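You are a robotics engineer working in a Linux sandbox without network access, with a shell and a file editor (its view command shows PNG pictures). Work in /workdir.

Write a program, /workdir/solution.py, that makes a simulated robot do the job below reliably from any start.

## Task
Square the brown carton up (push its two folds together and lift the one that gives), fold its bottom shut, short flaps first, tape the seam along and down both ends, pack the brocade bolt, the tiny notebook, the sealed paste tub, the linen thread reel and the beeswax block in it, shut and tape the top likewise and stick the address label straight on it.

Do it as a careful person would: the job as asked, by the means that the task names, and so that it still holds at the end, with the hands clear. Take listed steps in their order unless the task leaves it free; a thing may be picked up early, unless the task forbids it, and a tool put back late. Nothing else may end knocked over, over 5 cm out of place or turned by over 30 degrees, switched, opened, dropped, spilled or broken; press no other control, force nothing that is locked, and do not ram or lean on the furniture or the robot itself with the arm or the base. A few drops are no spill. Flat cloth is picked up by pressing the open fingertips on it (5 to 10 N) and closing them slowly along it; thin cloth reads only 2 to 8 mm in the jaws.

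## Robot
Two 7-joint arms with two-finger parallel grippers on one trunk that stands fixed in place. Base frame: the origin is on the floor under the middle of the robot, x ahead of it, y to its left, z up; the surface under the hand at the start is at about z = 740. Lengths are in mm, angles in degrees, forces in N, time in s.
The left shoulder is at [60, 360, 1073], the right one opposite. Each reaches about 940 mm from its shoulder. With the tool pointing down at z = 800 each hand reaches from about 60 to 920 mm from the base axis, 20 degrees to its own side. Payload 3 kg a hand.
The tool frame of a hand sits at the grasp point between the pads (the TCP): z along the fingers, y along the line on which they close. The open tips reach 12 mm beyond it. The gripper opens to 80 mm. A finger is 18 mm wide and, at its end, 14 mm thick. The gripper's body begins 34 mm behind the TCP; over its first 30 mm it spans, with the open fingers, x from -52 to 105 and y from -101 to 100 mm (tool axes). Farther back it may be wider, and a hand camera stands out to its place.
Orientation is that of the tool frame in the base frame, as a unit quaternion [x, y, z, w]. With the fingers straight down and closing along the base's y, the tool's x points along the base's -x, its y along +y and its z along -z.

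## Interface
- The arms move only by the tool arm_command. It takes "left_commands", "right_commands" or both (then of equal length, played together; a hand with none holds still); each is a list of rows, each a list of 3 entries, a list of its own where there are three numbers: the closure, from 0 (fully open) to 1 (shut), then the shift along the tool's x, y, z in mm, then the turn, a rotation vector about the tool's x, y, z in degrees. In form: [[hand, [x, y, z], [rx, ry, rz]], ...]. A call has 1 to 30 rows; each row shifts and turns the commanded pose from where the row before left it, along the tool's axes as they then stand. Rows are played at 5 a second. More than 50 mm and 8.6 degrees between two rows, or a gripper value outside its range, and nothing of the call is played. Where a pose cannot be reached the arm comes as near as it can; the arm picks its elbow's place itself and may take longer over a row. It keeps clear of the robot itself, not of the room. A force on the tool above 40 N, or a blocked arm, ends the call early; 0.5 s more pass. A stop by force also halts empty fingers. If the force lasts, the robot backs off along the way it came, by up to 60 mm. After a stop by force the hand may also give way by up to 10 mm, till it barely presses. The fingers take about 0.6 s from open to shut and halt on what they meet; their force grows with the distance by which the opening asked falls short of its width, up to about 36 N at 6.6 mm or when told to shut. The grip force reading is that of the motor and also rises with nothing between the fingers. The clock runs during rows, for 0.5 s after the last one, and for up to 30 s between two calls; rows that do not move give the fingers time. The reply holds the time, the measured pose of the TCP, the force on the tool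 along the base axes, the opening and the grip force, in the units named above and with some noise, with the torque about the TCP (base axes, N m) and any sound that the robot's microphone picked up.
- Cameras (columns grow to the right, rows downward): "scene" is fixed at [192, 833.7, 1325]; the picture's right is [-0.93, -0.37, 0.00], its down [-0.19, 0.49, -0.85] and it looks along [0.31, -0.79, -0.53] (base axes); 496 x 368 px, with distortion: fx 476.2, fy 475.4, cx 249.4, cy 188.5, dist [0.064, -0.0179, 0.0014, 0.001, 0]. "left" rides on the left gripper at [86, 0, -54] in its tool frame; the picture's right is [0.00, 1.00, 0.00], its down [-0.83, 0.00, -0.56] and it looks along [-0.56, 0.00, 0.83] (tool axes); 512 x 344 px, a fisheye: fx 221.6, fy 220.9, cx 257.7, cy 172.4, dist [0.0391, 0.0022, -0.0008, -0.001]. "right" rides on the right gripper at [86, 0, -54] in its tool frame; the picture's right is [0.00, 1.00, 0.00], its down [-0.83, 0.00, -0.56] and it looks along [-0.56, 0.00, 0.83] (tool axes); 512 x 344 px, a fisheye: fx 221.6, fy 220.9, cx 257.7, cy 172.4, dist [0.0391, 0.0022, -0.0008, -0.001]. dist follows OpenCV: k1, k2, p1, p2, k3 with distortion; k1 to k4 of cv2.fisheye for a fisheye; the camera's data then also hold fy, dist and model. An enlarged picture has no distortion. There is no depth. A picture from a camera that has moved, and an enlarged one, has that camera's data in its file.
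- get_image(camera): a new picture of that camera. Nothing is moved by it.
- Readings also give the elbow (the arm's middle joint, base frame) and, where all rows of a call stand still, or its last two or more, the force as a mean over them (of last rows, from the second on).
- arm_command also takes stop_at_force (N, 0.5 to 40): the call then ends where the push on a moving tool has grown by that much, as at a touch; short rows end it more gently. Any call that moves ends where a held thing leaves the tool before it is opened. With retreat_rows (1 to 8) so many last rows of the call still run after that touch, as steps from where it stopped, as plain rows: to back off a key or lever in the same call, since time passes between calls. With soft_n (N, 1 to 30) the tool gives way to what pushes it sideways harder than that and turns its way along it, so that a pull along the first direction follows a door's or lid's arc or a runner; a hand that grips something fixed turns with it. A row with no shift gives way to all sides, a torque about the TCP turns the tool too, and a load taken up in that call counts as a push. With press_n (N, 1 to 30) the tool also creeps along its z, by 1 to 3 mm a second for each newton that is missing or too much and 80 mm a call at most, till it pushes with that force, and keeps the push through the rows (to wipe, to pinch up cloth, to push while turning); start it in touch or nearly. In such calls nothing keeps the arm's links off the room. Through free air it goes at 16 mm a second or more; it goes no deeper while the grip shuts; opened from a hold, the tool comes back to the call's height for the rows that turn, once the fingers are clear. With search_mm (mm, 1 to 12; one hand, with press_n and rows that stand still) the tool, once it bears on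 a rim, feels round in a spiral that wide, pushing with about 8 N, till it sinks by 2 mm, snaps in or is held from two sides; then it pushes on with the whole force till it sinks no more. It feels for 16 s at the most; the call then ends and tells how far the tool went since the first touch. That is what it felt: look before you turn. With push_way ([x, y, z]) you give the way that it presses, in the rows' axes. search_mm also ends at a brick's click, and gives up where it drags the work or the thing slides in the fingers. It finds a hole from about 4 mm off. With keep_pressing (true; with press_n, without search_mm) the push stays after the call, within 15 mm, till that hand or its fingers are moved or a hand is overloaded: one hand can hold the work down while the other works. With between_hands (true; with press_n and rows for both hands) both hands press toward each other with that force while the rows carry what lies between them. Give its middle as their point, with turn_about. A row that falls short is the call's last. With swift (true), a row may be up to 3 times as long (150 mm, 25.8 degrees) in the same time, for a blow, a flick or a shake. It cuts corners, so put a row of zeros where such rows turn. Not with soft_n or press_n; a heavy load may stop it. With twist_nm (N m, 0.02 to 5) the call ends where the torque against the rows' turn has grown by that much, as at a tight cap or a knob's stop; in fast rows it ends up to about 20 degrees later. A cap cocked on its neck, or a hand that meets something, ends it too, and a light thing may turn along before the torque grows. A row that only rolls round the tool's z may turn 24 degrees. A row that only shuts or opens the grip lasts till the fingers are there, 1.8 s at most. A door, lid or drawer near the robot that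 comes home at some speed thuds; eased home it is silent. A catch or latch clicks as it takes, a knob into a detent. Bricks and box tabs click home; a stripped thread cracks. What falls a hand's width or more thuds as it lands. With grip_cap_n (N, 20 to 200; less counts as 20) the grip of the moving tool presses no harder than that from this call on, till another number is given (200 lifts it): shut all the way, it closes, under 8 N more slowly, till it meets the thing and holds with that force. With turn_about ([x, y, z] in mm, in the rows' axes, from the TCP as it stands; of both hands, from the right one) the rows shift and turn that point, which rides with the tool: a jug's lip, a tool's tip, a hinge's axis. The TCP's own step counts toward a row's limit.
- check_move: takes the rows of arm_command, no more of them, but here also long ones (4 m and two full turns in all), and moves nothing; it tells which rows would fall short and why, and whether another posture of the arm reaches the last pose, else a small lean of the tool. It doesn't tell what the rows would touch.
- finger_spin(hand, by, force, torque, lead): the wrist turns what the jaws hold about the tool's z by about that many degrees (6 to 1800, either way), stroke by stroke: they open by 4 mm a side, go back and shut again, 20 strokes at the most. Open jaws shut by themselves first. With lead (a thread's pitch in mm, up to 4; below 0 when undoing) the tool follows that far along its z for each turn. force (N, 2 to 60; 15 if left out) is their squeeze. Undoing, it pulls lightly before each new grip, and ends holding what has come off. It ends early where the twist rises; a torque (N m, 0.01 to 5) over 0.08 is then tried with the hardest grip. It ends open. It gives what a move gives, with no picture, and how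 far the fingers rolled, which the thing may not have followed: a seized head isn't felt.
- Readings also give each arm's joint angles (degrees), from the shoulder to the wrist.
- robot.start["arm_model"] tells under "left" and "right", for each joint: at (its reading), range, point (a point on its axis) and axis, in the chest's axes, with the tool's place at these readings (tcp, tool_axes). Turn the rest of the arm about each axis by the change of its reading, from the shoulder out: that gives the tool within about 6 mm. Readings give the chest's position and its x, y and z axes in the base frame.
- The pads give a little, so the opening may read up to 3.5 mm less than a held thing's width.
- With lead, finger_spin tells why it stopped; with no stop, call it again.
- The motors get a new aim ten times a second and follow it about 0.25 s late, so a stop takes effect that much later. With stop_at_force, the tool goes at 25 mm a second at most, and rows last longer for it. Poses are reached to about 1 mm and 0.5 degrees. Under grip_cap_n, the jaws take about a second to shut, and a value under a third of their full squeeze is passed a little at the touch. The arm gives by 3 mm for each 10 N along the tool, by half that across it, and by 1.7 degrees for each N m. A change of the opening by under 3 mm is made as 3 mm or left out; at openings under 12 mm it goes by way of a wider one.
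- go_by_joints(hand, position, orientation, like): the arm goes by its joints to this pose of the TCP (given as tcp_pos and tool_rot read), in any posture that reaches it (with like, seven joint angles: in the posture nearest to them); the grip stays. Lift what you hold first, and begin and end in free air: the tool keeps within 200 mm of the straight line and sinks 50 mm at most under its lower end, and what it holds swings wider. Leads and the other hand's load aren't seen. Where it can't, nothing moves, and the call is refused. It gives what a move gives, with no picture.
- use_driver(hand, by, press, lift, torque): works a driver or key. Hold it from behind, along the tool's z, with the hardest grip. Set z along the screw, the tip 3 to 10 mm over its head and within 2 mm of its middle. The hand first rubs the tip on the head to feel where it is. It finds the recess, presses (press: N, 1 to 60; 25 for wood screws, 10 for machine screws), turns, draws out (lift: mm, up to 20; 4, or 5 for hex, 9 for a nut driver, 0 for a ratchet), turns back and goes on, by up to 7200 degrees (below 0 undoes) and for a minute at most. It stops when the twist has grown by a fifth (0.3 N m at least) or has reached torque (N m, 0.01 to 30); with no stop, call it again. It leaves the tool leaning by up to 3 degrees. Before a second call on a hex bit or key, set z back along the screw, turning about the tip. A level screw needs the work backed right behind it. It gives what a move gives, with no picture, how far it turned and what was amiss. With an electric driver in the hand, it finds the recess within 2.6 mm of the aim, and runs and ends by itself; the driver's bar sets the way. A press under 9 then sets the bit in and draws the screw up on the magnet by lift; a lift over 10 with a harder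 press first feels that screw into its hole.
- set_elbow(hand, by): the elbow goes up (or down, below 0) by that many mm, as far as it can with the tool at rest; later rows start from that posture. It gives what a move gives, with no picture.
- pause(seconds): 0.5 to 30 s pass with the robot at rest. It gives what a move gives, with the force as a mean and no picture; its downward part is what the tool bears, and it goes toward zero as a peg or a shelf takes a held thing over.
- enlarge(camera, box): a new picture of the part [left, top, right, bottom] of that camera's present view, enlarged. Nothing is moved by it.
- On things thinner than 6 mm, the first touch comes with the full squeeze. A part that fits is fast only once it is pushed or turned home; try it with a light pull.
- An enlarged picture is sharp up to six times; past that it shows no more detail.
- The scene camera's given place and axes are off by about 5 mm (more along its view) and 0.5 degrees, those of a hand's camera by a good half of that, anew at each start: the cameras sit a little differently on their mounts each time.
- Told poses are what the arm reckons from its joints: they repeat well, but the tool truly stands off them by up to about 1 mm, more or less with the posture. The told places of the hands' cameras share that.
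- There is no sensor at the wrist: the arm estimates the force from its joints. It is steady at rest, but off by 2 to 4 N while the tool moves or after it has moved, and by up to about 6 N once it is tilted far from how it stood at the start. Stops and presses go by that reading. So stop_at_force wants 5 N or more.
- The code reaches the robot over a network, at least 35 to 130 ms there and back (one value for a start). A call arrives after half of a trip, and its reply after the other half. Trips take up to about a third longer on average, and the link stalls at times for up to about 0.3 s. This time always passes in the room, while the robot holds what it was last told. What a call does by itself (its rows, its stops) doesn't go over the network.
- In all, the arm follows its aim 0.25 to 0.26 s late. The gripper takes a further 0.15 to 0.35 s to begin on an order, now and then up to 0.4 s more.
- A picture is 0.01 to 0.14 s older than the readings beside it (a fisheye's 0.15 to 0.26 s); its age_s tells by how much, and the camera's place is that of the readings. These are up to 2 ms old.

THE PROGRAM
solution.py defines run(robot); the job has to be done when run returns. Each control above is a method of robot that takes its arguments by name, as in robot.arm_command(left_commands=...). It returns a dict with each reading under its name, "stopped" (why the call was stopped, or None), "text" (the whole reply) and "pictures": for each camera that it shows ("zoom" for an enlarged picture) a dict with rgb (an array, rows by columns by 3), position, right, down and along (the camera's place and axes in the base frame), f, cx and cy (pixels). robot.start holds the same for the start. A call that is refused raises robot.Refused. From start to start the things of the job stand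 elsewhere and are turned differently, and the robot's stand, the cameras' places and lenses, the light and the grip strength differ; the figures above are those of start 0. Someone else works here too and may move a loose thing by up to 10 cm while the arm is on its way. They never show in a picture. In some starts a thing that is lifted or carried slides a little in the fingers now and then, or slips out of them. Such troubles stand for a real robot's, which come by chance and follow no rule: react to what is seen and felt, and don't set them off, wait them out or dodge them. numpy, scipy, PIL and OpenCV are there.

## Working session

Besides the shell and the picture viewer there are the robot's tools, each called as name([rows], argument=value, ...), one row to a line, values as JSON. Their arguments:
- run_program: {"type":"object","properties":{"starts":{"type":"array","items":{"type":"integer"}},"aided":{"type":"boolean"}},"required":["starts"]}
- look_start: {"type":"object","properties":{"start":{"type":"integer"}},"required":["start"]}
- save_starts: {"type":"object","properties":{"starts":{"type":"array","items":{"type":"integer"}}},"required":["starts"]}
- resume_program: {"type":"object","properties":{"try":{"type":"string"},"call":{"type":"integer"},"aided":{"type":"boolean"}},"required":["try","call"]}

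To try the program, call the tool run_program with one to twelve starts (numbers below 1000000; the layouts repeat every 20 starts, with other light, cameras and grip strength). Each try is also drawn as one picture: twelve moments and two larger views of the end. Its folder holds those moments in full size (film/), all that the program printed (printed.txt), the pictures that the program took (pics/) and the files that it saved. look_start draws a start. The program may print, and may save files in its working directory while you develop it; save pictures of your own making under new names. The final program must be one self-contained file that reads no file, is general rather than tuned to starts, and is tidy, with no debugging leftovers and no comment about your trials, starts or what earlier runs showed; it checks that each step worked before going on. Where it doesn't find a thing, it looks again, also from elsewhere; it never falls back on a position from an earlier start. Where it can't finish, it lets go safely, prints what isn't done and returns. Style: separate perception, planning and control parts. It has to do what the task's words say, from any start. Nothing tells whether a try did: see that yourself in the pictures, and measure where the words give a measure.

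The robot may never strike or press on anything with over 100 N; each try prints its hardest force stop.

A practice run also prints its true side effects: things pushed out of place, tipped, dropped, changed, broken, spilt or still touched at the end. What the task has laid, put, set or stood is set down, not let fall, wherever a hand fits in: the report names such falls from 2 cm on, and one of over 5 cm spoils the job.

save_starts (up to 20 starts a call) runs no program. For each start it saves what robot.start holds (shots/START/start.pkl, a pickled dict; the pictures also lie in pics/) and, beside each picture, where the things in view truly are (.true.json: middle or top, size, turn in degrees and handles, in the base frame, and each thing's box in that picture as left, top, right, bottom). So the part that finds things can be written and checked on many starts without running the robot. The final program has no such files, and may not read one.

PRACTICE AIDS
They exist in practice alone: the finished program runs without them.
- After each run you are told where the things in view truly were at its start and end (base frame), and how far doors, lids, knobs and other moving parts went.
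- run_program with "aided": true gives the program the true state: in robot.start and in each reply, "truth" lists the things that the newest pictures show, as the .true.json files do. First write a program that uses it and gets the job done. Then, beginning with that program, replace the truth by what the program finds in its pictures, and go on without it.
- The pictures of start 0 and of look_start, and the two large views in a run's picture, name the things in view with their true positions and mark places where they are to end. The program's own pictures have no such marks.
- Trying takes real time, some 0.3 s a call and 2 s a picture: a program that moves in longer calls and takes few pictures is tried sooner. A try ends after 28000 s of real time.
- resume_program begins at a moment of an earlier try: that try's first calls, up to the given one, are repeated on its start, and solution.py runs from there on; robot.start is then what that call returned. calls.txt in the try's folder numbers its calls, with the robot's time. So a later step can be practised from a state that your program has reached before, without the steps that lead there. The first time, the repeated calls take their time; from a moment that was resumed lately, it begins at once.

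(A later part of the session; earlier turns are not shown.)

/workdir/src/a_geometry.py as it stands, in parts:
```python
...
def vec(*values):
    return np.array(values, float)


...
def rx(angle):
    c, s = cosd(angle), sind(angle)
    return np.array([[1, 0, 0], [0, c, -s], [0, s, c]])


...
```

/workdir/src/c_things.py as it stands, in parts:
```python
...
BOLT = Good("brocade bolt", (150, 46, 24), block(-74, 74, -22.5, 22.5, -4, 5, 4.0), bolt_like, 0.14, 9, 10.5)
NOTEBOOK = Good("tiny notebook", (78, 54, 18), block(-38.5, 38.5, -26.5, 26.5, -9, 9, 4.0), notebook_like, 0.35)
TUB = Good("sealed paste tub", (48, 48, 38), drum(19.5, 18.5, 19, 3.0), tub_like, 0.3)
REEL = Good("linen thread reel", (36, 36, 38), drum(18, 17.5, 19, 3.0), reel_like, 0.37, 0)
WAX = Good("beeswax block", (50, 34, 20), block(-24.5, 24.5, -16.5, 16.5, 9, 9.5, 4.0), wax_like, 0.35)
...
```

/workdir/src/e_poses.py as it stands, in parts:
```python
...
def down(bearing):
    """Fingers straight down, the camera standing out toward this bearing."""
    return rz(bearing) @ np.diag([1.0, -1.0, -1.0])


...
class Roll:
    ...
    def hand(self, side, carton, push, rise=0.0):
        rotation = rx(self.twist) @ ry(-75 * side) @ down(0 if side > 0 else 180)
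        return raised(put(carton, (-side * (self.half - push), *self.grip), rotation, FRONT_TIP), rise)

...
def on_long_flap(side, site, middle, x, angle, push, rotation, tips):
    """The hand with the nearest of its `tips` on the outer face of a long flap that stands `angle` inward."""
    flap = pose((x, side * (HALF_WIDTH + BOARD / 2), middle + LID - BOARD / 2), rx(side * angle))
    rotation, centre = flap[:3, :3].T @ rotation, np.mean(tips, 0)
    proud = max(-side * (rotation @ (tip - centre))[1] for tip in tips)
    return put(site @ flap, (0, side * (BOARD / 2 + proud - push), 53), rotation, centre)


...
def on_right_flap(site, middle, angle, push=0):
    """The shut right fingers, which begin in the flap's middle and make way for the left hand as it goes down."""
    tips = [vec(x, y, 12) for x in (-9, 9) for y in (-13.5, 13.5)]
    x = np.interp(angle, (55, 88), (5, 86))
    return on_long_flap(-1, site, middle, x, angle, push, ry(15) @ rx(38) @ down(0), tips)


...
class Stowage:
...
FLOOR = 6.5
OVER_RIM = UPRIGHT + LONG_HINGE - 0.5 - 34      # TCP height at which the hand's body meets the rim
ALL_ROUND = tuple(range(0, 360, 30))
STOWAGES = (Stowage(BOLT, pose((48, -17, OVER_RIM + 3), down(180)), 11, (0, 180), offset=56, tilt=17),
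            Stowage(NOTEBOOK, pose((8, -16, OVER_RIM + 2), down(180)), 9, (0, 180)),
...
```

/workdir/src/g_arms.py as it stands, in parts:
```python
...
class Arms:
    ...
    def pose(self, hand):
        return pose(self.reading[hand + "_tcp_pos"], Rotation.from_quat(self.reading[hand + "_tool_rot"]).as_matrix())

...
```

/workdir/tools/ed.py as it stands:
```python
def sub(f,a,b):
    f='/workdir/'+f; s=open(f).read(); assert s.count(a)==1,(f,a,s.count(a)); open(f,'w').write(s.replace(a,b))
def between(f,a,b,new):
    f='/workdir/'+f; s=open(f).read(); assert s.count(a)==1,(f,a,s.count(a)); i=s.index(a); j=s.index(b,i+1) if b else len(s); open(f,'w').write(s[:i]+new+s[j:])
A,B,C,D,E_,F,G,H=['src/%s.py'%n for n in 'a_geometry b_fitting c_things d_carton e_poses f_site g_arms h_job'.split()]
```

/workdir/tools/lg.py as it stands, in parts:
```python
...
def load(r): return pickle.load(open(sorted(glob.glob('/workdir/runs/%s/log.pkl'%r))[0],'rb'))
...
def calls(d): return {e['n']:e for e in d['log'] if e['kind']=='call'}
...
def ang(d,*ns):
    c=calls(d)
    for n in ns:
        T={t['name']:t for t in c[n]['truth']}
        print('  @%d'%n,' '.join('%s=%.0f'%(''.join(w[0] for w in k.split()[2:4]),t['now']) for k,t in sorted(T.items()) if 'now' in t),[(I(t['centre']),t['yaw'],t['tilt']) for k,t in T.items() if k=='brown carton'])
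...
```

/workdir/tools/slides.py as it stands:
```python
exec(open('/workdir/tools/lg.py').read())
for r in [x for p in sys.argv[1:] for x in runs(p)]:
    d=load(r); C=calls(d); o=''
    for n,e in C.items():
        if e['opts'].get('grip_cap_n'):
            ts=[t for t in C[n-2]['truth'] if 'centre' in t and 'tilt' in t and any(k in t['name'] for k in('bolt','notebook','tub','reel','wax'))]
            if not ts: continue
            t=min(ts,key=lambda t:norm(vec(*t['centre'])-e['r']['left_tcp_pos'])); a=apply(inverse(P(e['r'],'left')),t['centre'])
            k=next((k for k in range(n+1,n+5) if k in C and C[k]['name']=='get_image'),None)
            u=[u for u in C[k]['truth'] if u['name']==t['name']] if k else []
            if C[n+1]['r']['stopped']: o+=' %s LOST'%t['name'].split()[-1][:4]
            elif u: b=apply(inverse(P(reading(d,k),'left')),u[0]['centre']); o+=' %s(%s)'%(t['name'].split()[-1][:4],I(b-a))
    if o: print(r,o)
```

```bash
cd /workdir; cat > /tmp/e.py <<'E'
exec(open('/workdir/tools/ed.py').read())
sub(E_,'''    """The shut right fingers, which begin in the flap's middle and make way for the left hand as it goes down."""
    tips = [vec(x, y, 12) for x in (-9, 9) for y in (-13.5, 13.5)]
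    x = np.interp(angle, (55, 88), (5, 86))
    return on_long_flap(-1, site, middle, x, angle,''','''    """The shut right fingers at the far end, leaning away from the left hand."""
    tips = [vec(x, y, 12) for x in (-9, 9) for y in (-13.5, 13.5)]
    return on_long_flap(-1, site, middle, 86, angle,''')
between(E_,'STOWAGES = (',None,'''STOWAGES = (Stowage(BOLT, pose((48, -17, OVER_RIM + 3), down(180)), 16, (0, 180), offset=58, tilt=19),
            Stowage(NOTEBOOK, pose((0, -22, FLOOR + 56), down(90)), 14.5, (0, 180), offset=-4),
            Stowage(TUB, pose((0, 44, FLOOR + 37), rx(15) @ down(90)), 19, ALL_ROUND, tilt=15),
            Stowage(REEL, pose((0, 44, FLOOR + 70), down(90)), 19, ALL_ROUND),
            Stowage(WAX, pose((0, -22, FLOOR + 59), down(90)), 16, (0, 90, 180, 270)))


''')
E
python3 /tmp/e.py
python3 tools/lg.py 063_start10 18 52; python3 tools/lg.py 063_start15 27 40; python3 - <<'E'
exec(open('/workdir/tools/lg.py').read())
for r,ns in (('063_start10',(28,29,35,41,48)),('063_start15',(28,29,35))):
    d=load(r); ang(d,*[n for n in ns if calls(d)[n]['truth']])
E
```

```text
#18 t43 |L 424 71 891 e(0 0 0;0) F(-1 2 -2) o0.0 |R 488 -109 894 e(0 0 0;0) F(1 0 0) o0.0 
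#21 t46 |L 424 71 769 e(0 0 0;0) F(0 0 0) o0.0 |R 487 -108 772 e(-1 0 -1;0) F(1 0 0) o0.0 
#22 t47 |L 424 71 762 e(0 0 4;0) F(-2 3 11) o0.0 |R 487 -108 765 e(-1 0 4;0) F(-1 -2 9) o0.0 
#23 t48 |L 438 102 762 e(0 -3 4;0) F(-1 -1 12) o0.0 |R 478 -83 765 e(1 -1 4;0) F(2 -5 8) o0.0 
#24 t50 |L 438 104 891 e(0 -1 0;0) F(0 2 -1) o0.0 |R 476 -81 894 e(-1 0 0;0) F(1 -1 -1) o0.0 
#27 t54 |L 416 204 882 e(1 0 0;0) F(-1 1 0) o0.0 |R 506 -204 885 e(0 0 0;0) F(0 0 2) o0.0 
#30 t57 |L 417 194 753 e(0 0 0;0) F(1 2 0) o0.0 |R 503 -190 758 e(0 0 0;0) F(2 -1 2) o0.0 
#31 t61 |L 418 191 753 e(-1 4 -1;1) F(-2 10 2) o0.0 |R 497 -157 845 e(2 -3 1;0) F(2 -9 3) o0.0 
#32 t63 |L 418 191 753 e(0 0 0;0) F(-1 0 2) o0.0 |R 504 -192 784 e(0 0 0;0) F(2 -2 1) o0.0 
#33 t67 |L 418 191 753 e(0 0 0;0) F(2 1 0) o0.0 |R 492 -145 786 e(-1 0 0;0) F(0 0 1) o79.6 
#34 t69 |L 417 195 753 e(12 -52 -13;0) F(-2 4 1) o9.8 |R 482 -90 867 e(28 -121 -29;1) F(1 -2 1) o80.0 
    withdraw
#36 t72 |R 483 -96 1060 e(0 0 0;0) F(1 0 1) o79.6 
#37 t76 |L 417 193 1060 e(0 -2 0;0) F(0 1 0) o0.0 
#38 t79 |L 547 209 1142 e(-1 -3 0;0) F(0 -1 1) o0.0 |R 343 -79 1141 e(-1 0 0;0) F(-2 0 1) o79.6 
#41 t84 |L 420 206 882 e(-1 -1 0;0) F(0 0 1) o0.0 |R 508 -202 884 e(1 -1 -1;0) F(0 -1 1) o0.0 
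#44 t86 |L 423 193 753 e(0 0 0;0) F(-1 2 0) o0.0 |R 503 -191 778 e(-1 0 -1;0) F(1 -2 1) o0.0 
#45 t90 |L 424 189 753 e(-1 3 0;0) F(-2 10 -2) o0.0 |R 498 -159 845 e(1 -3 1;0) F(3 -10 6) o0.0 
#46 t91 |L 424 189 753 e(0 -1 0;0) F(-1 2 0) o0.0 |R 504 -195 784 e(0 -1 0;0) F(0 0 1) o0.0 
#47 t93 |L 423 202 753 e(-1 12 0;1) F(1 6 1) o0.0 |R 503 -188 821 e(9 -41 35;53) F(2 -7 4) o79.2 
    withdraw
#49 t96 |R 504 -187 1059 e(-2 3 -1;1) F(1 0 0) o80.0 
#50 t100 |L 422 201 1060 e(-1 -1 0;0) F(0 1 -2) o0.0 
#51 t103 |L 551 209 1141 e(-1 -1 0;0) F(1 2 0) o0.0 |R 347 -76 1139 e(-1 5 -2;1) F(0 -1 1) o80.0 
#27 t56 |L 556 210 882 e(0 0 0;0) F(0 0 2) o0.0 |R 526 -206 885 e(0 0 0;0) F(-1 0 -1) o0.0 
#30 t58 |L 555 197 753 e(0 0 0;0) F(0 1 1) o0.0 |R 526 -196 758 e(0 -1 0;0) F(-3 0 0) o0.0 
#31 t62 |L 555 196 753 e(1 6 0;1) F(1 11 2) o0.0 |R 529 -163 845 e(0 -4 1;0) F(-3 -9 5) o0.0 
#32 t64 |L 554 194 753 e(0 0 0;0) F(0 1 1) o0.0 |R 526 -198 784 e(0 0 1;0) F(-1 0 0) o0.0 
#33 t68 |L 554 194 753 e(0 0 0;0) F(0 0 1) o0.0 |R 530 -149 786 e(0 0 0;0) F(-1 0 -2) o79.9 
#34 t70 |L 555 200 754 e(-4 -52 -13;0) F(0 2 0) o0.0 |R 535 -93 868 e(-8 -124 -28;1) F(1 -1 0) o79.9 
    withdraw
#36 t73 |R 534 -99 1059 e(0 1 -1;0) F(-1 1 -2) o79.9 
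#37 t77 |L 554 199 1060 e(-2 -1 0;0) F(0 0 1) o0.0 
#38 t80 |L 645 210 1142 e(-2 -2 1;0) F(0 -2 0) o0.0 |R 444 -78 1141 e(0 1 0;0) F(-2 1 -2) o79.9 
  @28 bw=178 lb=0 lt=0 lw=2 rb=-0 rt=-0 rw=2 [('444 73 742', -77.0, 0)]
  @29 bw=178 lb=0 lt=0 lw=2 rb=-0 rt=-0 rw=2 [('444 73 742', -77.0, 0)]
  @35 bb=0 bt=0 bw=131 fb=0 lb=0 lt=0 lw=49 rb=-0 rt=-0 rw=49 [('447 78 743', -78.0, 1)]
  @41 bw=170 lb=0 lt=0 lw=10 rb=-0 rt=-0 rw=10 [('448 76 742', -78.0, 0)]
  @48 bw=149 fb=0 ft=0 lb=0 lt=0 lw=31 rb=-0 rt=-0 rw=31 [('445 85 742', -79.0, 0)]
  @28 bb=0 bt=0 bw=178 lb=0 lt=0 lw=2 rb=-0 [('546 77 742', -94.0, 0)]
  @29 bw=178 lb=0 lt=0 lw=2 rb=-0 rt=-0 rw=2 [('546 77 742', -94.0, 0)]
  @35 bb=0 bt=0 bw=131 lb=0 lw=49 rb=-0 rt=-0 rw=49 [('549 79 743', -95.0, 1)]
```

```bash
cd /workdir && ls && wc -l src/*.py && cat src/h_job.py
```

```text
__pycache__
build.py
dev
mk.sh
pics
runs
shots
solution.py
src
start0
tools
   140 src/a_geometry.py
   352 src/b_fitting.py
   284 src/c_things.py
   137 src/d_carton.py
   292 src/e_poses.py
   155 src/f_site.py
   189 src/g_arms.py
   586 src/h_job.py
  2135 total
# =============================================================================
# Control: the steps of the job
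# =============================================================================

TRIES = 3
CARRY_Z = 1010.0


class Job:
    """Each step begins with a look, acts, and raises Trouble unless it sees or feels that it worked."""

    def __init__(self, robot):
        self.arms = Arms(robot)
        self.eyes = Eyes(self.arms)
        self.room = self.site = self.label = None
        self.goods = {}                     # where each good was last seen
        self.guesses, self.seen = [], None  # what the carton may be like now, and what it was seen to be
        self.gun = None                     # where the gun belongs
        self.gun_grip = None                # the right hand in the gun's frame, once it has been taken from there
        self.taken_from = None              # where the left hand took the good that it carries

    def steps(self):
        return [("find the things", self.survey),
                ("square the carton up", self.square),
                ("stand it bottom up", self.stand_up),
                ("turn it lengthwise", self.turn_onto_site),
                ("fold its bottom shut", self.fold),
                ("tape its bottom", self.tape),
                ("tip it onto its end", partial(self.turn_over, TIP_OVER, BOTTOM_UP, ON_END)),
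                ("set it upright", partial(self.turn_over, SET_UPRIGHT, ON_END, UPRIGHT)),
                ("spread its top flaps", self.spread),
                *[(f"pack the {stow.good.name}", partial(self.pack, stow)) for stow in STOWAGES],
                ("fold its top shut", self.fold),
                ("tape its top", self.tape),
                ("stick the label on", self.stick_label)]

    def attempt(self, name, step):
        """Try a step a few times. Gives the last try's trouble, or None once it has worked."""
        for _ in range(TRIES):
            try:
                return step()
            except Trouble as trouble:
                print(f"Trouble while trying to {name}: {trouble}")
                last = trouble
                self.withdraw()
        return last

    def withdraw(self):
        """Put back what is carried, let go, and bring both hands back the way their fingers point, and up."""
        arms = self.arms
        for hand in ("right", "left"):
            try:
                if hand == "right" and self.holds_gun():
                    arms.move(speed=15, exact=False, right=arms.aim[hand] @ pose((35, 0, 0)))
                    self.return_gun()
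                if hand == "left" and self.taken_from is not None and arms.opening(hand) > 15:
                    self.put_back()
                if arms.opening(hand) > arms.asked[hand] + 1:
                    arms.jaws(hand, min(OPEN, arms.opening(hand) + 10), 3)
                back = arms.aim[hand] @ pose((0, 0, -35))
                up = within_reach(hand, raised(back, max(0, SAFE_Z - back[2, 3])))
                arms.move(speed=25, rest=1, exact=False, **{hand: [back, up]})
            except Trouble as trouble:
                print(f"Trouble while withdrawing the {hand} hand: {trouble}")
        self.taken_from = None

    # Keeping track of the carton.

    def expect(self, *guesses):
        """Say what the carton may be like once the hands have been at it, the intended state first."""
        self.guesses, self.seen = list(guesses), None

    def sight_carton(self, views):
        """The carton as these views show it, or None."""
        carton, found = follow_carton(views, self.guesses, self.eyes.hands())
        self.seen = carton if found.support > 0.47 and found.count > 40 else None
        if self.seen:
            self.guesses = [carton]
        return self.seen

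    def watch(self, *where):
        """Both hands' views of the carton, from opposite sides."""
        self.arms.go_look(**{hand: watching(side, self.guesses[0].middle, *where) for hand, side in HANDS.items()})
        views = self.eyes.look(*HANDS)
        self.sight_carton(views)
        self.arms.untwist()
        return views

    def carton(self):
        """The carton as it is now, looked at from several sides if need be."""
        for bearing in (55, 90, 125):
            if not self.seen:
                self.watch(bearing)
        require(self.seen, "the carton is not to be seen in a known state")
        return self.seen

    # The steps.

    def survey(self):
        arms, eyes = self.arms, self.eyes
        shots = []
        for x in (400, 520, 300):
            arms.go_look(opening=OPEN, **{hand: survey_pose(side, x) for hand, side in HANDS.items()})
            shots += [eyes.shoot(hand) for hand in HANDS]
            views = eyes.views(shots)
            flat, board, gun = find_flat_carton(views), find_goods_board(views), find_gun(views)
            if not any(thing is None for thing in (flat, board, gun)):
                break
        else:
            raise Trouble("the carton, the goods' board or the tape gun is not to be seen")
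        middle = Carton(LYING, flat.values).middle
        aside = {"left": viewing_goods(board), "right": viewing_gun(gun)}
        near = {}
        for hand, other in (("left", "right"), ("right", "left")):
            for view in trimming_poses(HANDS[hand], middle):
                arms.go_look(height=980, **{hand: view, other: aside[other]})
                shots.append(eyes.shoot(hand))
            near[other] = eyes.shoot(other)
        eyes.trims = {}
        eyes.trims, flat = trim_cameras(eyes.views(shots), [hand for hand, _ in shots], flat.values)
        require(flat.support > 0.6, "the views of the flat carton do not agree")
        views = eyes.views(shots + list(near.values()))
        goods_view, gun_view = eyes.views([near["left"], near["right"]])
        self.room = Room(find_table(views), find_goods_board(views), find_gun([gun_view]))
        require(not any(thing is None for thing in vars(self.room).values()), "the table's layout is not clear")
        self.gun, self.label = self.room.gun, self.room.gun @ LABEL_ON_GUN
        self.goods = find_goods([goods_view], self.room.goods_board)
        self.site = choose_site(self.room, self.goods)
        self.seen = Carton(LYING, vec(*flat.values, 0, 0, 0, 0))
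        self.guesses = [self.seen]

    def hover(self, hands):
        """Bring the shut hands to hands(site) over the flat carton, looking till it stays put. Gives its frame."""
        for _ in range(TRIES):
            flat = self.carton().site
            self.arms.travel(height=950, opening=0, **hands(flat))
            carton = self.sight_carton(self.eyes.look(*HANDS)) or self.carton()
            if gap(flat, carton.site)[0] < 15:
                return carton.site
        raise Trouble("the carton does not stay put")

    def slide_clear(self):
        """Slide the flat carton, if need be, to where the hands have room beside its folds."""
        if choose_flat(self.room, self.carton().site) is None:
            return
        start = self.hover(lambda flat: both(on_flat_carton, (flat, 130)))
        end = choose_flat(self.room, start)
        if end is not None:
            self.expect(self.seen.moved(end), self.seen)
            self.arms.move(**both(on_flat_carton, (start, 8)))
            self.arms.move(speed=8, rest=1, **both(on_flat_carton, (start, -3.5)))
            self.arms.move(speed=12, turn=3, rest=1, **both(on_flat_carton, (end, -3.5)))
            self.arms.move(rest=1, **both(on_flat_carton, (end, 130)))
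            self.sight_carton(self.eyes.look(*HANDS))

    def square(self):
        arms = self.arms
        if self.carton().shear < 10:
            for _ in range(TRIES):
                self.slide_clear()
                flat = self.hover(lambda at: {"left": on_low_fold(at, -15, 130),
                                              "right": on_lifting_fold(at, 2, -15, 130)})
                if choose_flat(self.room, flat) is None:
                    break
            carton, angle = self.seen, 13
            self.expect(carton.bent([SHEAR], angle, 2, 60))
            self.part_walls(flat, carton.shear)
        else:
            carton, flat, angle = self.seen, self.seen.site, self.seen.shear
            arms.travel(opening={"left": 0, "right": OPEN}, left=raised(off_rising_wall(flat, angle), 150),
                        right=over_lifting_fold(flat, angle, -8, 150))
        self.expect(carton.bent([SHEAR], 83, 2, 110))
        self.raise_wall(flat, angle)
        require(self.carton().shear > 65, "the carton fell flat again")

    def part_walls(self, flat, angle):
        """Push the two folds together and lift the one that gives, till the walls stay apart."""
        arms = self.arms
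        arms.move(left=[on_low_fold(flat, -8, 4), on_low_fold(flat, -3)], rest=1,
                  right=[on_lifting_fold(flat, angle, -8, 5), on_lifting_fold(flat, angle, -3)])
        steps = ((2, 2.5), (5.5, 2.5), (5.5, 11), (11, 11), (16, 7), (20, 5), (26, 4), (32, 4), (38, 4))
        arms.move(speed=8, left=[on_low_fold(flat, push) for _, push in steps],
                  right=[on_lifting_fold(flat, max(angle, step), push) for step, push in steps])
        arms.move(left=on_low_fold(flat, 0),
                  right=[on_lifting_fold(flat, *step) for step in ((28, 2), (18, 0), (12, -8))])

    def raise_wall(self, flat, angle):
        """Carry the lifted fold up and well past square, and hold it there: the card springs back."""
        arms = self.arms

        def holding(at):
            return over_lifting_fold(flat, at, 2, np.interp(at, (40, 60), (3, -1)))

        arms.move(opening={"right": OPEN}, left=off_rising_wall(flat, angle),
                  right=[over_lifting_fold(flat, angle, -8, height) for height in (70, 3)])
        angles = [angle, *np.arange(5 * (angle // 5) + 10, 101, 5)]
        arms.move(left=[off_rising_wall(flat, at) for at in angles], right=[holding(at) for at in angles])
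        away = pose(flat[:3, 0] * -25 + (0, 0, 25)) @ arms.aim["left"]
        arms.move(left=[away, put(flat, (-330, 0, 250), down(180))])
        arms.move(right=[holding(at) for at in range(105, 131, 5)], rest=30)
        arms.move(speed=25, right=[holding(at) for at in range(125, 89, -5)]
                  + [pose(flat[:3, 0] * out + (0, 0, up)) @ holding(90) for out, up in ((30, 8), (60, 60))])

    def carry(self, roll, way):
        """Squeeze the carton between the hands, take it along the way and let it go."""
        arms, first, last = self.arms, way[0], way[-1]

        def hands(*steps):
            return both(roll.hand, *[(roll.carton(*at), push, rise) for at, push, rise in steps])

        arms.travel(opening=30, rest=0, **both(roll.beside, (first[0],)))
        arms.move(rest=1, **hands((first, -50, 100), (first, -28, 0)))
        arms.move(speed=10, rest=2, **hands((first, 4, 0)))
        arms.move(speed=30, turn=7, **hands(*[(at, 4, 0) for at in way[1:-1]]))
        arms.move(speed=20, rest=1, **hands((last, 4, 0)))
        away = hands((last, -15, 0), (last, -50, 20), (last, -70, 130))
        arms.move(**{hand: away[hand] + [roll.beside(side, last[0])] for hand, side in HANDS.items()})

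    def stand_up(self):
        carton = self.carton()
        if carton.stance == LYING:
            stand = choose_stand(self.room, self.site)
            self.expect(carton.moved(stand, BOTTOM_UP).bent([SHEAR], carton.shear, 60, 100),
                        carton.bent([SHEAR], carton.shear, 40, 110))
            grip_height = STAND_UP.heights[0] + STAND_UP.grip[1]
            start = carton.site @ pose((grip_height * cosd(carton.shear) / sind(carton.shear), 0, 0))
            self.carry(STAND_UP, STAND_UP.way(start, stand))
        require(self.carton().stance == BOTTOM_UP, "the carton does not stand")

    def off_site(self, carton):
        distance, angle = gap(carton.site, self.site)
        return distance > 18 or angle > 6

    def turn_onto_site(self):
        """Take the carton by a standing flap, and turn it so that its seam runs away from the robot."""
        arms = self.arms
        carton = self.carton()
        if self.off_site(carton):
            start = carton.site
            arms.travel(opening={"right": 40}, right=[on_standing_flap(start, 60), on_standing_flap(start, 0)])
            self.expect(carton.moved(self.site).bent([SHEAR], carton.shear, 60, 100), carton)
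            require(arms.jaws("right", 0) > 0.8, "the fingers missed the flap")
            arms.move(turn=7, rest=1, right=[on_standing_flap(blend(start, self.site, share), 12)
                                             for share in np.linspace(0, 1, 7)] + [on_standing_flap(self.site, 0)])
            arms.jaws("right", 30)
            arms.move(right=on_standing_flap(self.site, 60))
        require(not self.off_site(self.carton()), "the carton is not on its site")

    def slide_onto_site(self):
        """Slide the standing carton back between both hands, if it has been moved off its site."""
        carton = self.carton()
        if self.off_site(carton):
            roll, share = (TIP_OVER, 0) if carton.stance == BOTTOM_UP else (SET_UPRIGHT, 1)
            self.expect(carton.moved(self.site), carton)
            self.carry(roll, [(crosswise(blend(carton.site, self.site, part)), share, 0) for part in (0, 0.7, 1)])

    def fold(self):
        if self.carton().flaps(LONG_FLAPS).max() < 15:
            self.fold_short_flaps()
        self.crease_long_flaps()

    def fold_short_flaps(self):
        """Bend both short flaps in, far past level, so that they stay down."""
        arms = self.arms
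        carton = self.carton()
        hands = partial(both, lambda side, x, height: at_short_flap(side, carton.site, carton.stance, x, height))
        wide = 142 - 60 * sind(min(0, carton.flaps(SHORT_FLAPS).min()))
        self.expect(carton.bent(SHORT_FLAPS, 90, -10, 110).bent([SHEAR], 90, 80, 100))
        arms.travel(opening=0, rest=0, **hands((wide, 105), (wide, 52)))
        arms.move(opening=OPEN, rest=4, **hands((142, 52)))
        arms.move(speed=12, **hands((135, 48), (119, 35), (119, -36), (137, -36)))
        arms.call("pause", seconds=5)
        arms.move(**hands((119, -20), (119, 110)))
        require(self.carton().flaps(SHORT_FLAPS).min() > 65, "a short flap stands up again")

    def crease_long_flaps(self):
        """Bend both long flaps in at once, raising them first if they are spread. They spring half way back."""
        arms = self.arms
        carton = self.carton()
        hands = partial(both, lambda side, *step: creasing(side, carton.site, carton.stance, *step))
        edges = partial(both, lambda side, *step: at_long_flap_edge(side, carton.site, carton.stance, *step))
< truncated lines 304-337 >
...arms.aim["right"]])
            arms.go_look(right=watching(-1, carton.middle, 110))
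        require(8 < arms.force("left")[2] < 36, "the flaps do not lie as they should under the left hand")
        shut = carton.bent(LONG_FLAPS, SHUT)
        self.expect(shut)
        held = self.sight_carton(self.eyes.look("right")) or shut
        self.expect(held.bent(LONG_FLAPS, SHUT, 0, 90))
        return held

    def holds_gun(self):
        return self.gun_grip is not None and self.arms.asked["right"] == 0 and self.arms.opening("right") > 15

    def reach_for_gun(self):
        """Bring the right hand over the gun's handle, looking till it stays put. Gives the gun's frame."""
        arms, gun = self.arms, self.gun
        for _ in range(TRIES):
            arms.go_look(opening=44, right=viewing_gun(gun))
            found = find_gun(self.eyes.look("right"))
            if found is None:
                arms.go_look(right=survey_pose(-1))
                found = find_gun(self.eyes.look("right"))
                require(found is not None, "the tape gun is not to be seen")
            moved, gun = gap(found, gun)[0], found
            if moved < 40:
                arms.travel(height=900, right=raised(gun @ SHALLOW_GRIP, 33))
                found = follow_handle(self.eyes.look("right"), gun)
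                if found is not None and abs(apply(inverse(gun) @ found, HANDLE_GRIP)[1] - HANDLE_GRIP[1]) < 5:
                    return gun
        raise Trouble("the tape gun does not stay put")

    def grip_gun(self, hand):
        require(self.arms.move(right=hand, options={"stop_at_force": 12}), "the fingers met something beside the gun")
        require(20 < self.arms.jaws("right", 0) < 24, "the fingers missed the gun's handle")

    def shift_gun(self, start, end):
        """Move the gun a little way over its board, by the top of its handle."""
        if gap(start, end)[0] > 3:
            self.grip_gun(start @ SHALLOW_GRIP)
            self.arms.move(speed=12, rest=1, right=[raised(gun @ SHALLOW_GRIP, height)
                                                    for gun, height in ((start, 3), (end, 3), (end, 0))])
            self.arms.jaws("right", 44, 2)

    def take_gun(self):
        gun = self.reach_for_gun()
        if self.gun_grip is None:
            self.gun = gun
        clear = off_feeder(gun, self.room.gun)
        self.shift_gun(gun, clear)
        self.grip_gun(clear @ GUN_GRIP)
        self.gun_grip = GUN_GRIP
        self.arms.move(speed=30, turn=6, right=raising_gun(clear, GUN_GRIP))

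    def check_gun(self):
        """See how the gun sits in the fingers, and allow for it if it has slid."""
        hand = self.arms.pose("right")
        gun = follow_handle(self.eyes.look("right"), hand @ inverse(self.gun_grip))
        require(gun is not None and 20 < self.arms.opening("right") < 25, "the gun is not in the fingers as it should be")
        x, _, z = (inverse(gun) @ hand)[:3, 3]
        grip = pose((x, HANDLE_GRIP[1], z), ry(to_rotvec((inverse(gun) @ hand)[:3, :3] @ down(180).T)[1]) @ down(180))
        if max(gap(grip, self.gun_grip)) > 2.5:
            self.gun_grip = grip
        require(max(gap(grip, GUN_GRIP)) < 16, "the gun has slid far in the fingers")

    def return_gun(self):
        arms, rest = self.arms, off_feeder(self.gun, self.room.gun)
        here, (lowest, *way) = arms.aim["right"], raising_gun(rest, self.gun_grip)
        arms.move(exact=False, right=within_reach("right", raised(here, max(0, 1100 - here[2, 3]))))
        arms.move(right=[way[-1], raised(way[-2], 20)])
        arms.move(speed=25, turn=6, right=[raised(hand, 2) for hand in way[-2::-1] + [lowest]])
        arms.move(right=raised(rest @ self.gun_grip, 0.5), options={"stop_at_force": 15})
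        self.gun_grip = None
        arms.jaws("right", 44, 2)
        self.shift_gun(rest, self.gun)
        arms.move(right=raised(arms.aim["right"], 120))

    def lay_tape(self, carton):
        """One strip: up the far end, along the seam and down the near end, where the blade cuts it.

        On the end walls the gun gives way in the jaws, the more the weaker they grip. So the hand is
        wrung against it, farther and farther, which keeps the roller pressed on.
        """
        arms, site, middle = self.arms, carton.site, carton.stance
        grip_force = arms.reading["right_grasp_force"]
        far_pitch = choose_far_pitch(self.room, site, middle, grip_force)
        far_wring = np.interp(grip_force, (23, 33), (np.interp(far_pitch, (FAR_PITCH, 41), (14, 9)), 5))
        near_wring = np.interp(grip_force, (23, 33), (9, 5))

        def gun(*steps):
            return [taping(site, middle, *step) @ self.gun_grip for step in steps]

        def on_end(end, pitch, *steps):
            return [taping(site, middle, end * AT_WALL, height, pitch, carton.shear - 90) @ self.gun_grip
                    @ turned(rz(end * angle)) for height, angle in steps]

        def check(where):
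            require(20 < arms.opening("right") < 32, f"the gun has shifted in the fingers {where}")

        beside, behind = gun((130, 100, 20, 0, -200), (*BEHIND_CARTON[0], far_pitch))
        arms.move(rest=1, right=[within_reach("right", blend(arms.aim["right"], beside, 0.45)), beside, behind])
        arms.settle("right")
        self.check_gun()
        arms.move(rest=1, right=gun(*[(*step, far_pitch) for step in BEHIND_CARTON]))
        arms.settle("right")
        arms.move(speed=8, turn=2, right=on_end(1, far_pitch, (-TAIL - 6, 2), (-TAIL, 4), (-6, far_wring)))
        arms.move(speed=8, turn=5, rest=1, right=on_end(1, far_pitch, (3, 2)) + gun((116, 20, far_pitch), (106, 20, 0)))
        free = arms.force("right")[2]
        for height in (9, 6, 3, 0):
            arms.move(speed=7, rest=1, right=gun((105, height, 0)))
            if arms.force("right")[2] > free + 7:
                break
        arms.move(speed=8, rest=1, right=gun((80, height, 0)))
        check("at the far end")
        arms.move(left=[raised(arms.aim["left"], 68), pose(site[:3, 1] * 60) @ beside_seam(site, middle, 70),
                        beside_seam(site, middle, 10)])
        arms.move(speed=8, rest=1, left=beside_seam(site, middle, -9))
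        arms.move(speed=15, rest=1, right=gun((50, height + 1, -12), (-110, height + 1, -12)))
        check("along the seam")
        arms.move(speed=10, turn=7, rest=1, right=gun((-116, height + 10, -20), (-124, height + 10, NEAR_PITCH),
                                                      (-134, 8, NEAR_PITCH), (-133, -6, NEAR_PITCH)))
        arms.move(speed=8, turn=2, right=on_end(-1, NEAR_PITCH, (-17, 4), (-TAIL - 2, near_wring)))
        check("at the near end")
        arms.heard()
        for pitch in CUT_PITCHES:
            arms.move(speed=6, rest=1, right=on_end(-1, pitch, (-TAIL - 2, near_wring)))
            if "snap" in arms.heard():
                break
        arms.move(speed=8, right=gun((-140, -TAIL - 2, pitch)))
        arms.move(right=gun((-145, 50, -20), (0, 100, 0, 0, -250)))

    def tape(self):
        if self.holds_gun():
            self.return_gun()
        self.slide_onto_site()
        carton = self.carton()
        self.expect(carton.bent(LONG_FLAPS, SHUT, 0, 90))
        carton = self.hold_shut(carton)
        self.take_gun()
        self.lay_tape(carton)
        self.arms.move(left=pose((0, 30, 100)) @ self.arms.aim["left"])
        self.return_gun()
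        self.expect(carton.bent(LONG_FLAPS, SHUT))
        views = self.watch(25, carton.stance + LID + 200)
        seam, tails = tape_cover(views, self.seen) if self.seen else (0, 0)
        if seam < 0.7:
            self.expect(carton.bent(LONG_FLAPS, SHUT, 0, 90))
            raise Trouble("the tape does not hold the flaps down")
        if seam < 1 or tails < 1:
            raise Blemish("the tape has a gap or a short end")

    def turn_over(self, roll, before, after):
        carton = self.carton()
        if carton.stance == before:
            rolled = carton.moved(self.site, after)
            if after == UPRIGHT:
                rolled = rolled.bent([SHEAR], 180 - carton.shear).bent(LONG_FLAPS + SHORT_FLAPS, 0, -30, 30)
            self.expect(rolled, carton)
            self.carry(roll, roll.way(crosswise(carton.site), crosswise(self.site)))
        require(self.carton().stance == after, "the carton did not roll over")

    def spread(self):
        """Bend the long top flaps out and down, so that they stay out of the hand's way."""
        arms = self.arms
        carton = self.carton()
        hands = partial(both, lambda side, *step: spreading(side, carton.site, *step))
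        inward = max(0, carton.flaps(LONG_FLAPS).max()) + 12
        self.expect(carton.bent(LONG_FLAPS, -90, -120, 20))
        arms.travel(opening=0, rest=0, **hands((-inward, 56, 70), (-inward,)))
        arms.move(speed=13, **hands(*[(angle,) for angle in range(0, 151, 10)]))
        arms.call("pause", seconds=4)
        arms.move(speed=25, **hands((120,), (90,), (90, 56, 120)))
        require(self.carton().flaps(LONG_FLAPS).max() < -70, "a long flap stands up again")

    def reach_for(self, stow, site):
        """Bring the left hand close over a good, looking till it stays put. Gives the grip and its width."""
        arms, good, board = self.arms, stow.good, self.room.goods_board
        for distance in (340, 340, 400, 300):
            frame = self.goods.pop(good.name, None)
            if frame is None:
                arms.go_look(height=CARRY_Z, left=viewing_goods(board, distance))
                frame = find_good(self.eyes.look("left"), good, board[:2, 3], (280, 280), self.goods.values())
                if frame is None:
                    continue
            grip, width, _ = choose_grip(stow, frame, site)
            arms.travel(height=CARRY_Z, opening=min(OPEN, width + 26), left=raised(grip, 35))
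            found = follow_good(self.eyes.look("left"), good, frame, board, self.goods.values())
            if found is not None and norm(found[:2, 3] - frame[:2, 3]) < 12:
                return min(stow.grips(found), key=lambda option: gap(option[0], grip)[1])
        raise Trouble(f"the {good.name} is not to be seen")

    def put_back(self):
        """Set the good in the left hand down where it was taken from."""
        self.arms.travel(height=CARRY_Z, rest=0, left=raised(self.taken_from, 25))
        self.arms.move(left=self.taken_from, options={"stop_at_force": 10})

    def pack(self, stow):
        arms, site = self.arms, self.carton().site
        grip, width = self.reach_for(stow, site)
        require(arms.move(left=[raised(grip, 25), grip], options={"stop_at_force": 10}),
                "the fingers met something on their way down")
        require(abs(arms.jaws("left", 0, grip_cap_n=20) - width + 1) < 5, "the fingers missed it")
        self.taken_from = grip
        try:
            self.lower_into_carton(stow, site, width)
        except Trouble:
            x, y, _ = apply(inverse(site), arms.reading["left_tcp_pos"])
            if arms.opening("left") > width - 8 or oblong(HALF_LENGTH, HALF_WIDTH)(x, y) > -20:
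                raise
            print(f"The {stow.good.name} slipped out of the fingers into the carton.")
        self.taken_from = None
        arms.jaws("left", width + 7, 3)
        arms.move(rest=1, left=raised(arms.aim["left"], max(0, CARRY_Z - arms.aim["left"][2, 3])))

    def lower_into_carton(self, stow, site, width):
        arms = self.arms
        arms.travel(height=CARRY_Z, left=raised(site @ stow.release, 150))
        self.expect(*self.guesses)
        release = (self.sight_carton(self.eyes.look("right")) or self.carton()).site @ stow.release
        arms.travel(height=release[2, 3] + 150, rest=0, left=raised(release, 25))
        arms.move(left=release, options={"stop_at_force": 10})
        require(arms.opening("left") > width - 8, "it slipped out of the fingers")
        require(gap(arms.pose("left"), release)[0] < 20, "it met something on its way into the carton")

    def take_label(self):
        """Pinch the label's corner and peel it off its feeder. Gives the frame where it lay."""
        arms = self.arms
        arms.go_look(opening={"left": 0, "right": 30}, right=viewing_gun(self.label @ inverse(LABEL_ON_GUN)))
        label = find_label(self.eyes.look("right"), self.label)
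        require(label is not None, "the label is not to be seen")
        arms.travel(height=960, rest=0, right=[on_label(label, 27, 50, 50), on_label(label, 27, 0, 30)])
        arms.move(speed=10, rest=1, right=on_label(label, 27))
        arms.jaws("right", 0)
        peel = ((27, 0, 4), (24, 0, 10), (24, 2, 20), (22, 5, 32), (18, 5, 50), (10, 0, 90))
        arms.move(speed=6, right=[on_label(label @ pose((0, y, 0)), slope, height) for slope, y, height in peel])
        return label

    def stick_label(self):
        arms, carton = self.arms, self.carton()
        place, label = carton.site @ LABEL_ON_LID, self.take_label()
        self.expect(carton)
        arms.move(rest=4, opening={"left": 0}, left=viewing_label(place),
                  right=[on_label(label, 5, 170), on_label(place, 5, 90, 0, 15), on_label(place, 5, 45, 0, 15)])
        corner = arms.pose("right") @ inverse(arms.aim["right"]) @ held_corner(place, 5, 45, 15)
        slip = follow_held_label(self.eyes.look("left"), corner, self.eyes.hands())
        arms.settle("right")
        aim = place if slip is None else allowing_for(place, *slip)
        arms.move(speed=6, turn=4, rest=2,
                  right=[on_label(aim, 5, 45, 0, 15), on_label(aim, 5, 22, 0, 15), on_label(aim, 5, 18)])
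        arms.move(left=[pressing_label(place, 25, 17, height) for height in (60, 20)])
        arms.move(speed=6, rest=2, left=pressing_label(place, 25, 17, -3))
        arms.move(opening=14, rest=3, right=on_label(aim, 5, 22))
        arms.move(speed=6, right=on_label(aim @ pose((0, -40, 0)), 5, 22))
        arms.move(right=on_label(aim @ pose((0, -150, 0)), 5, 80))
        for x, y in ((-30, 17), (-30, -22), (30, -22)):
            arms.move(speed=25, left=[raised(arms.aim["left"], 20), pressing_label(place, x, y, 17)])
            arms.move(speed=8, rest=1, left=pressing_label(place, x, y, -3))
        place = self.carton().site @ LABEL_ON_LID
        label = find_label(self.eyes.look(*HANDS), place)
        require(label is not None, "the label is not on the carton")
        require(abs(wrap(yaw_of(label) - yaw_of(place), 0, 180)) < 6, "the label is not straight")


def run(robot):
    job = Job(robot)
    steps, undone = job.steps(), []
    for i, (name, step) in enumerate(steps):
        trouble = job.attempt(name, step)
        if isinstance(trouble, Blemish):
            undone.append(f"{name} in full")
        elif trouble:
            undone += [name for name, _ in steps[i:]]
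            break
    print("Not done: " + ", ".join(undone) + "." if undone else "The carton is packed, taped and labelled.")
```

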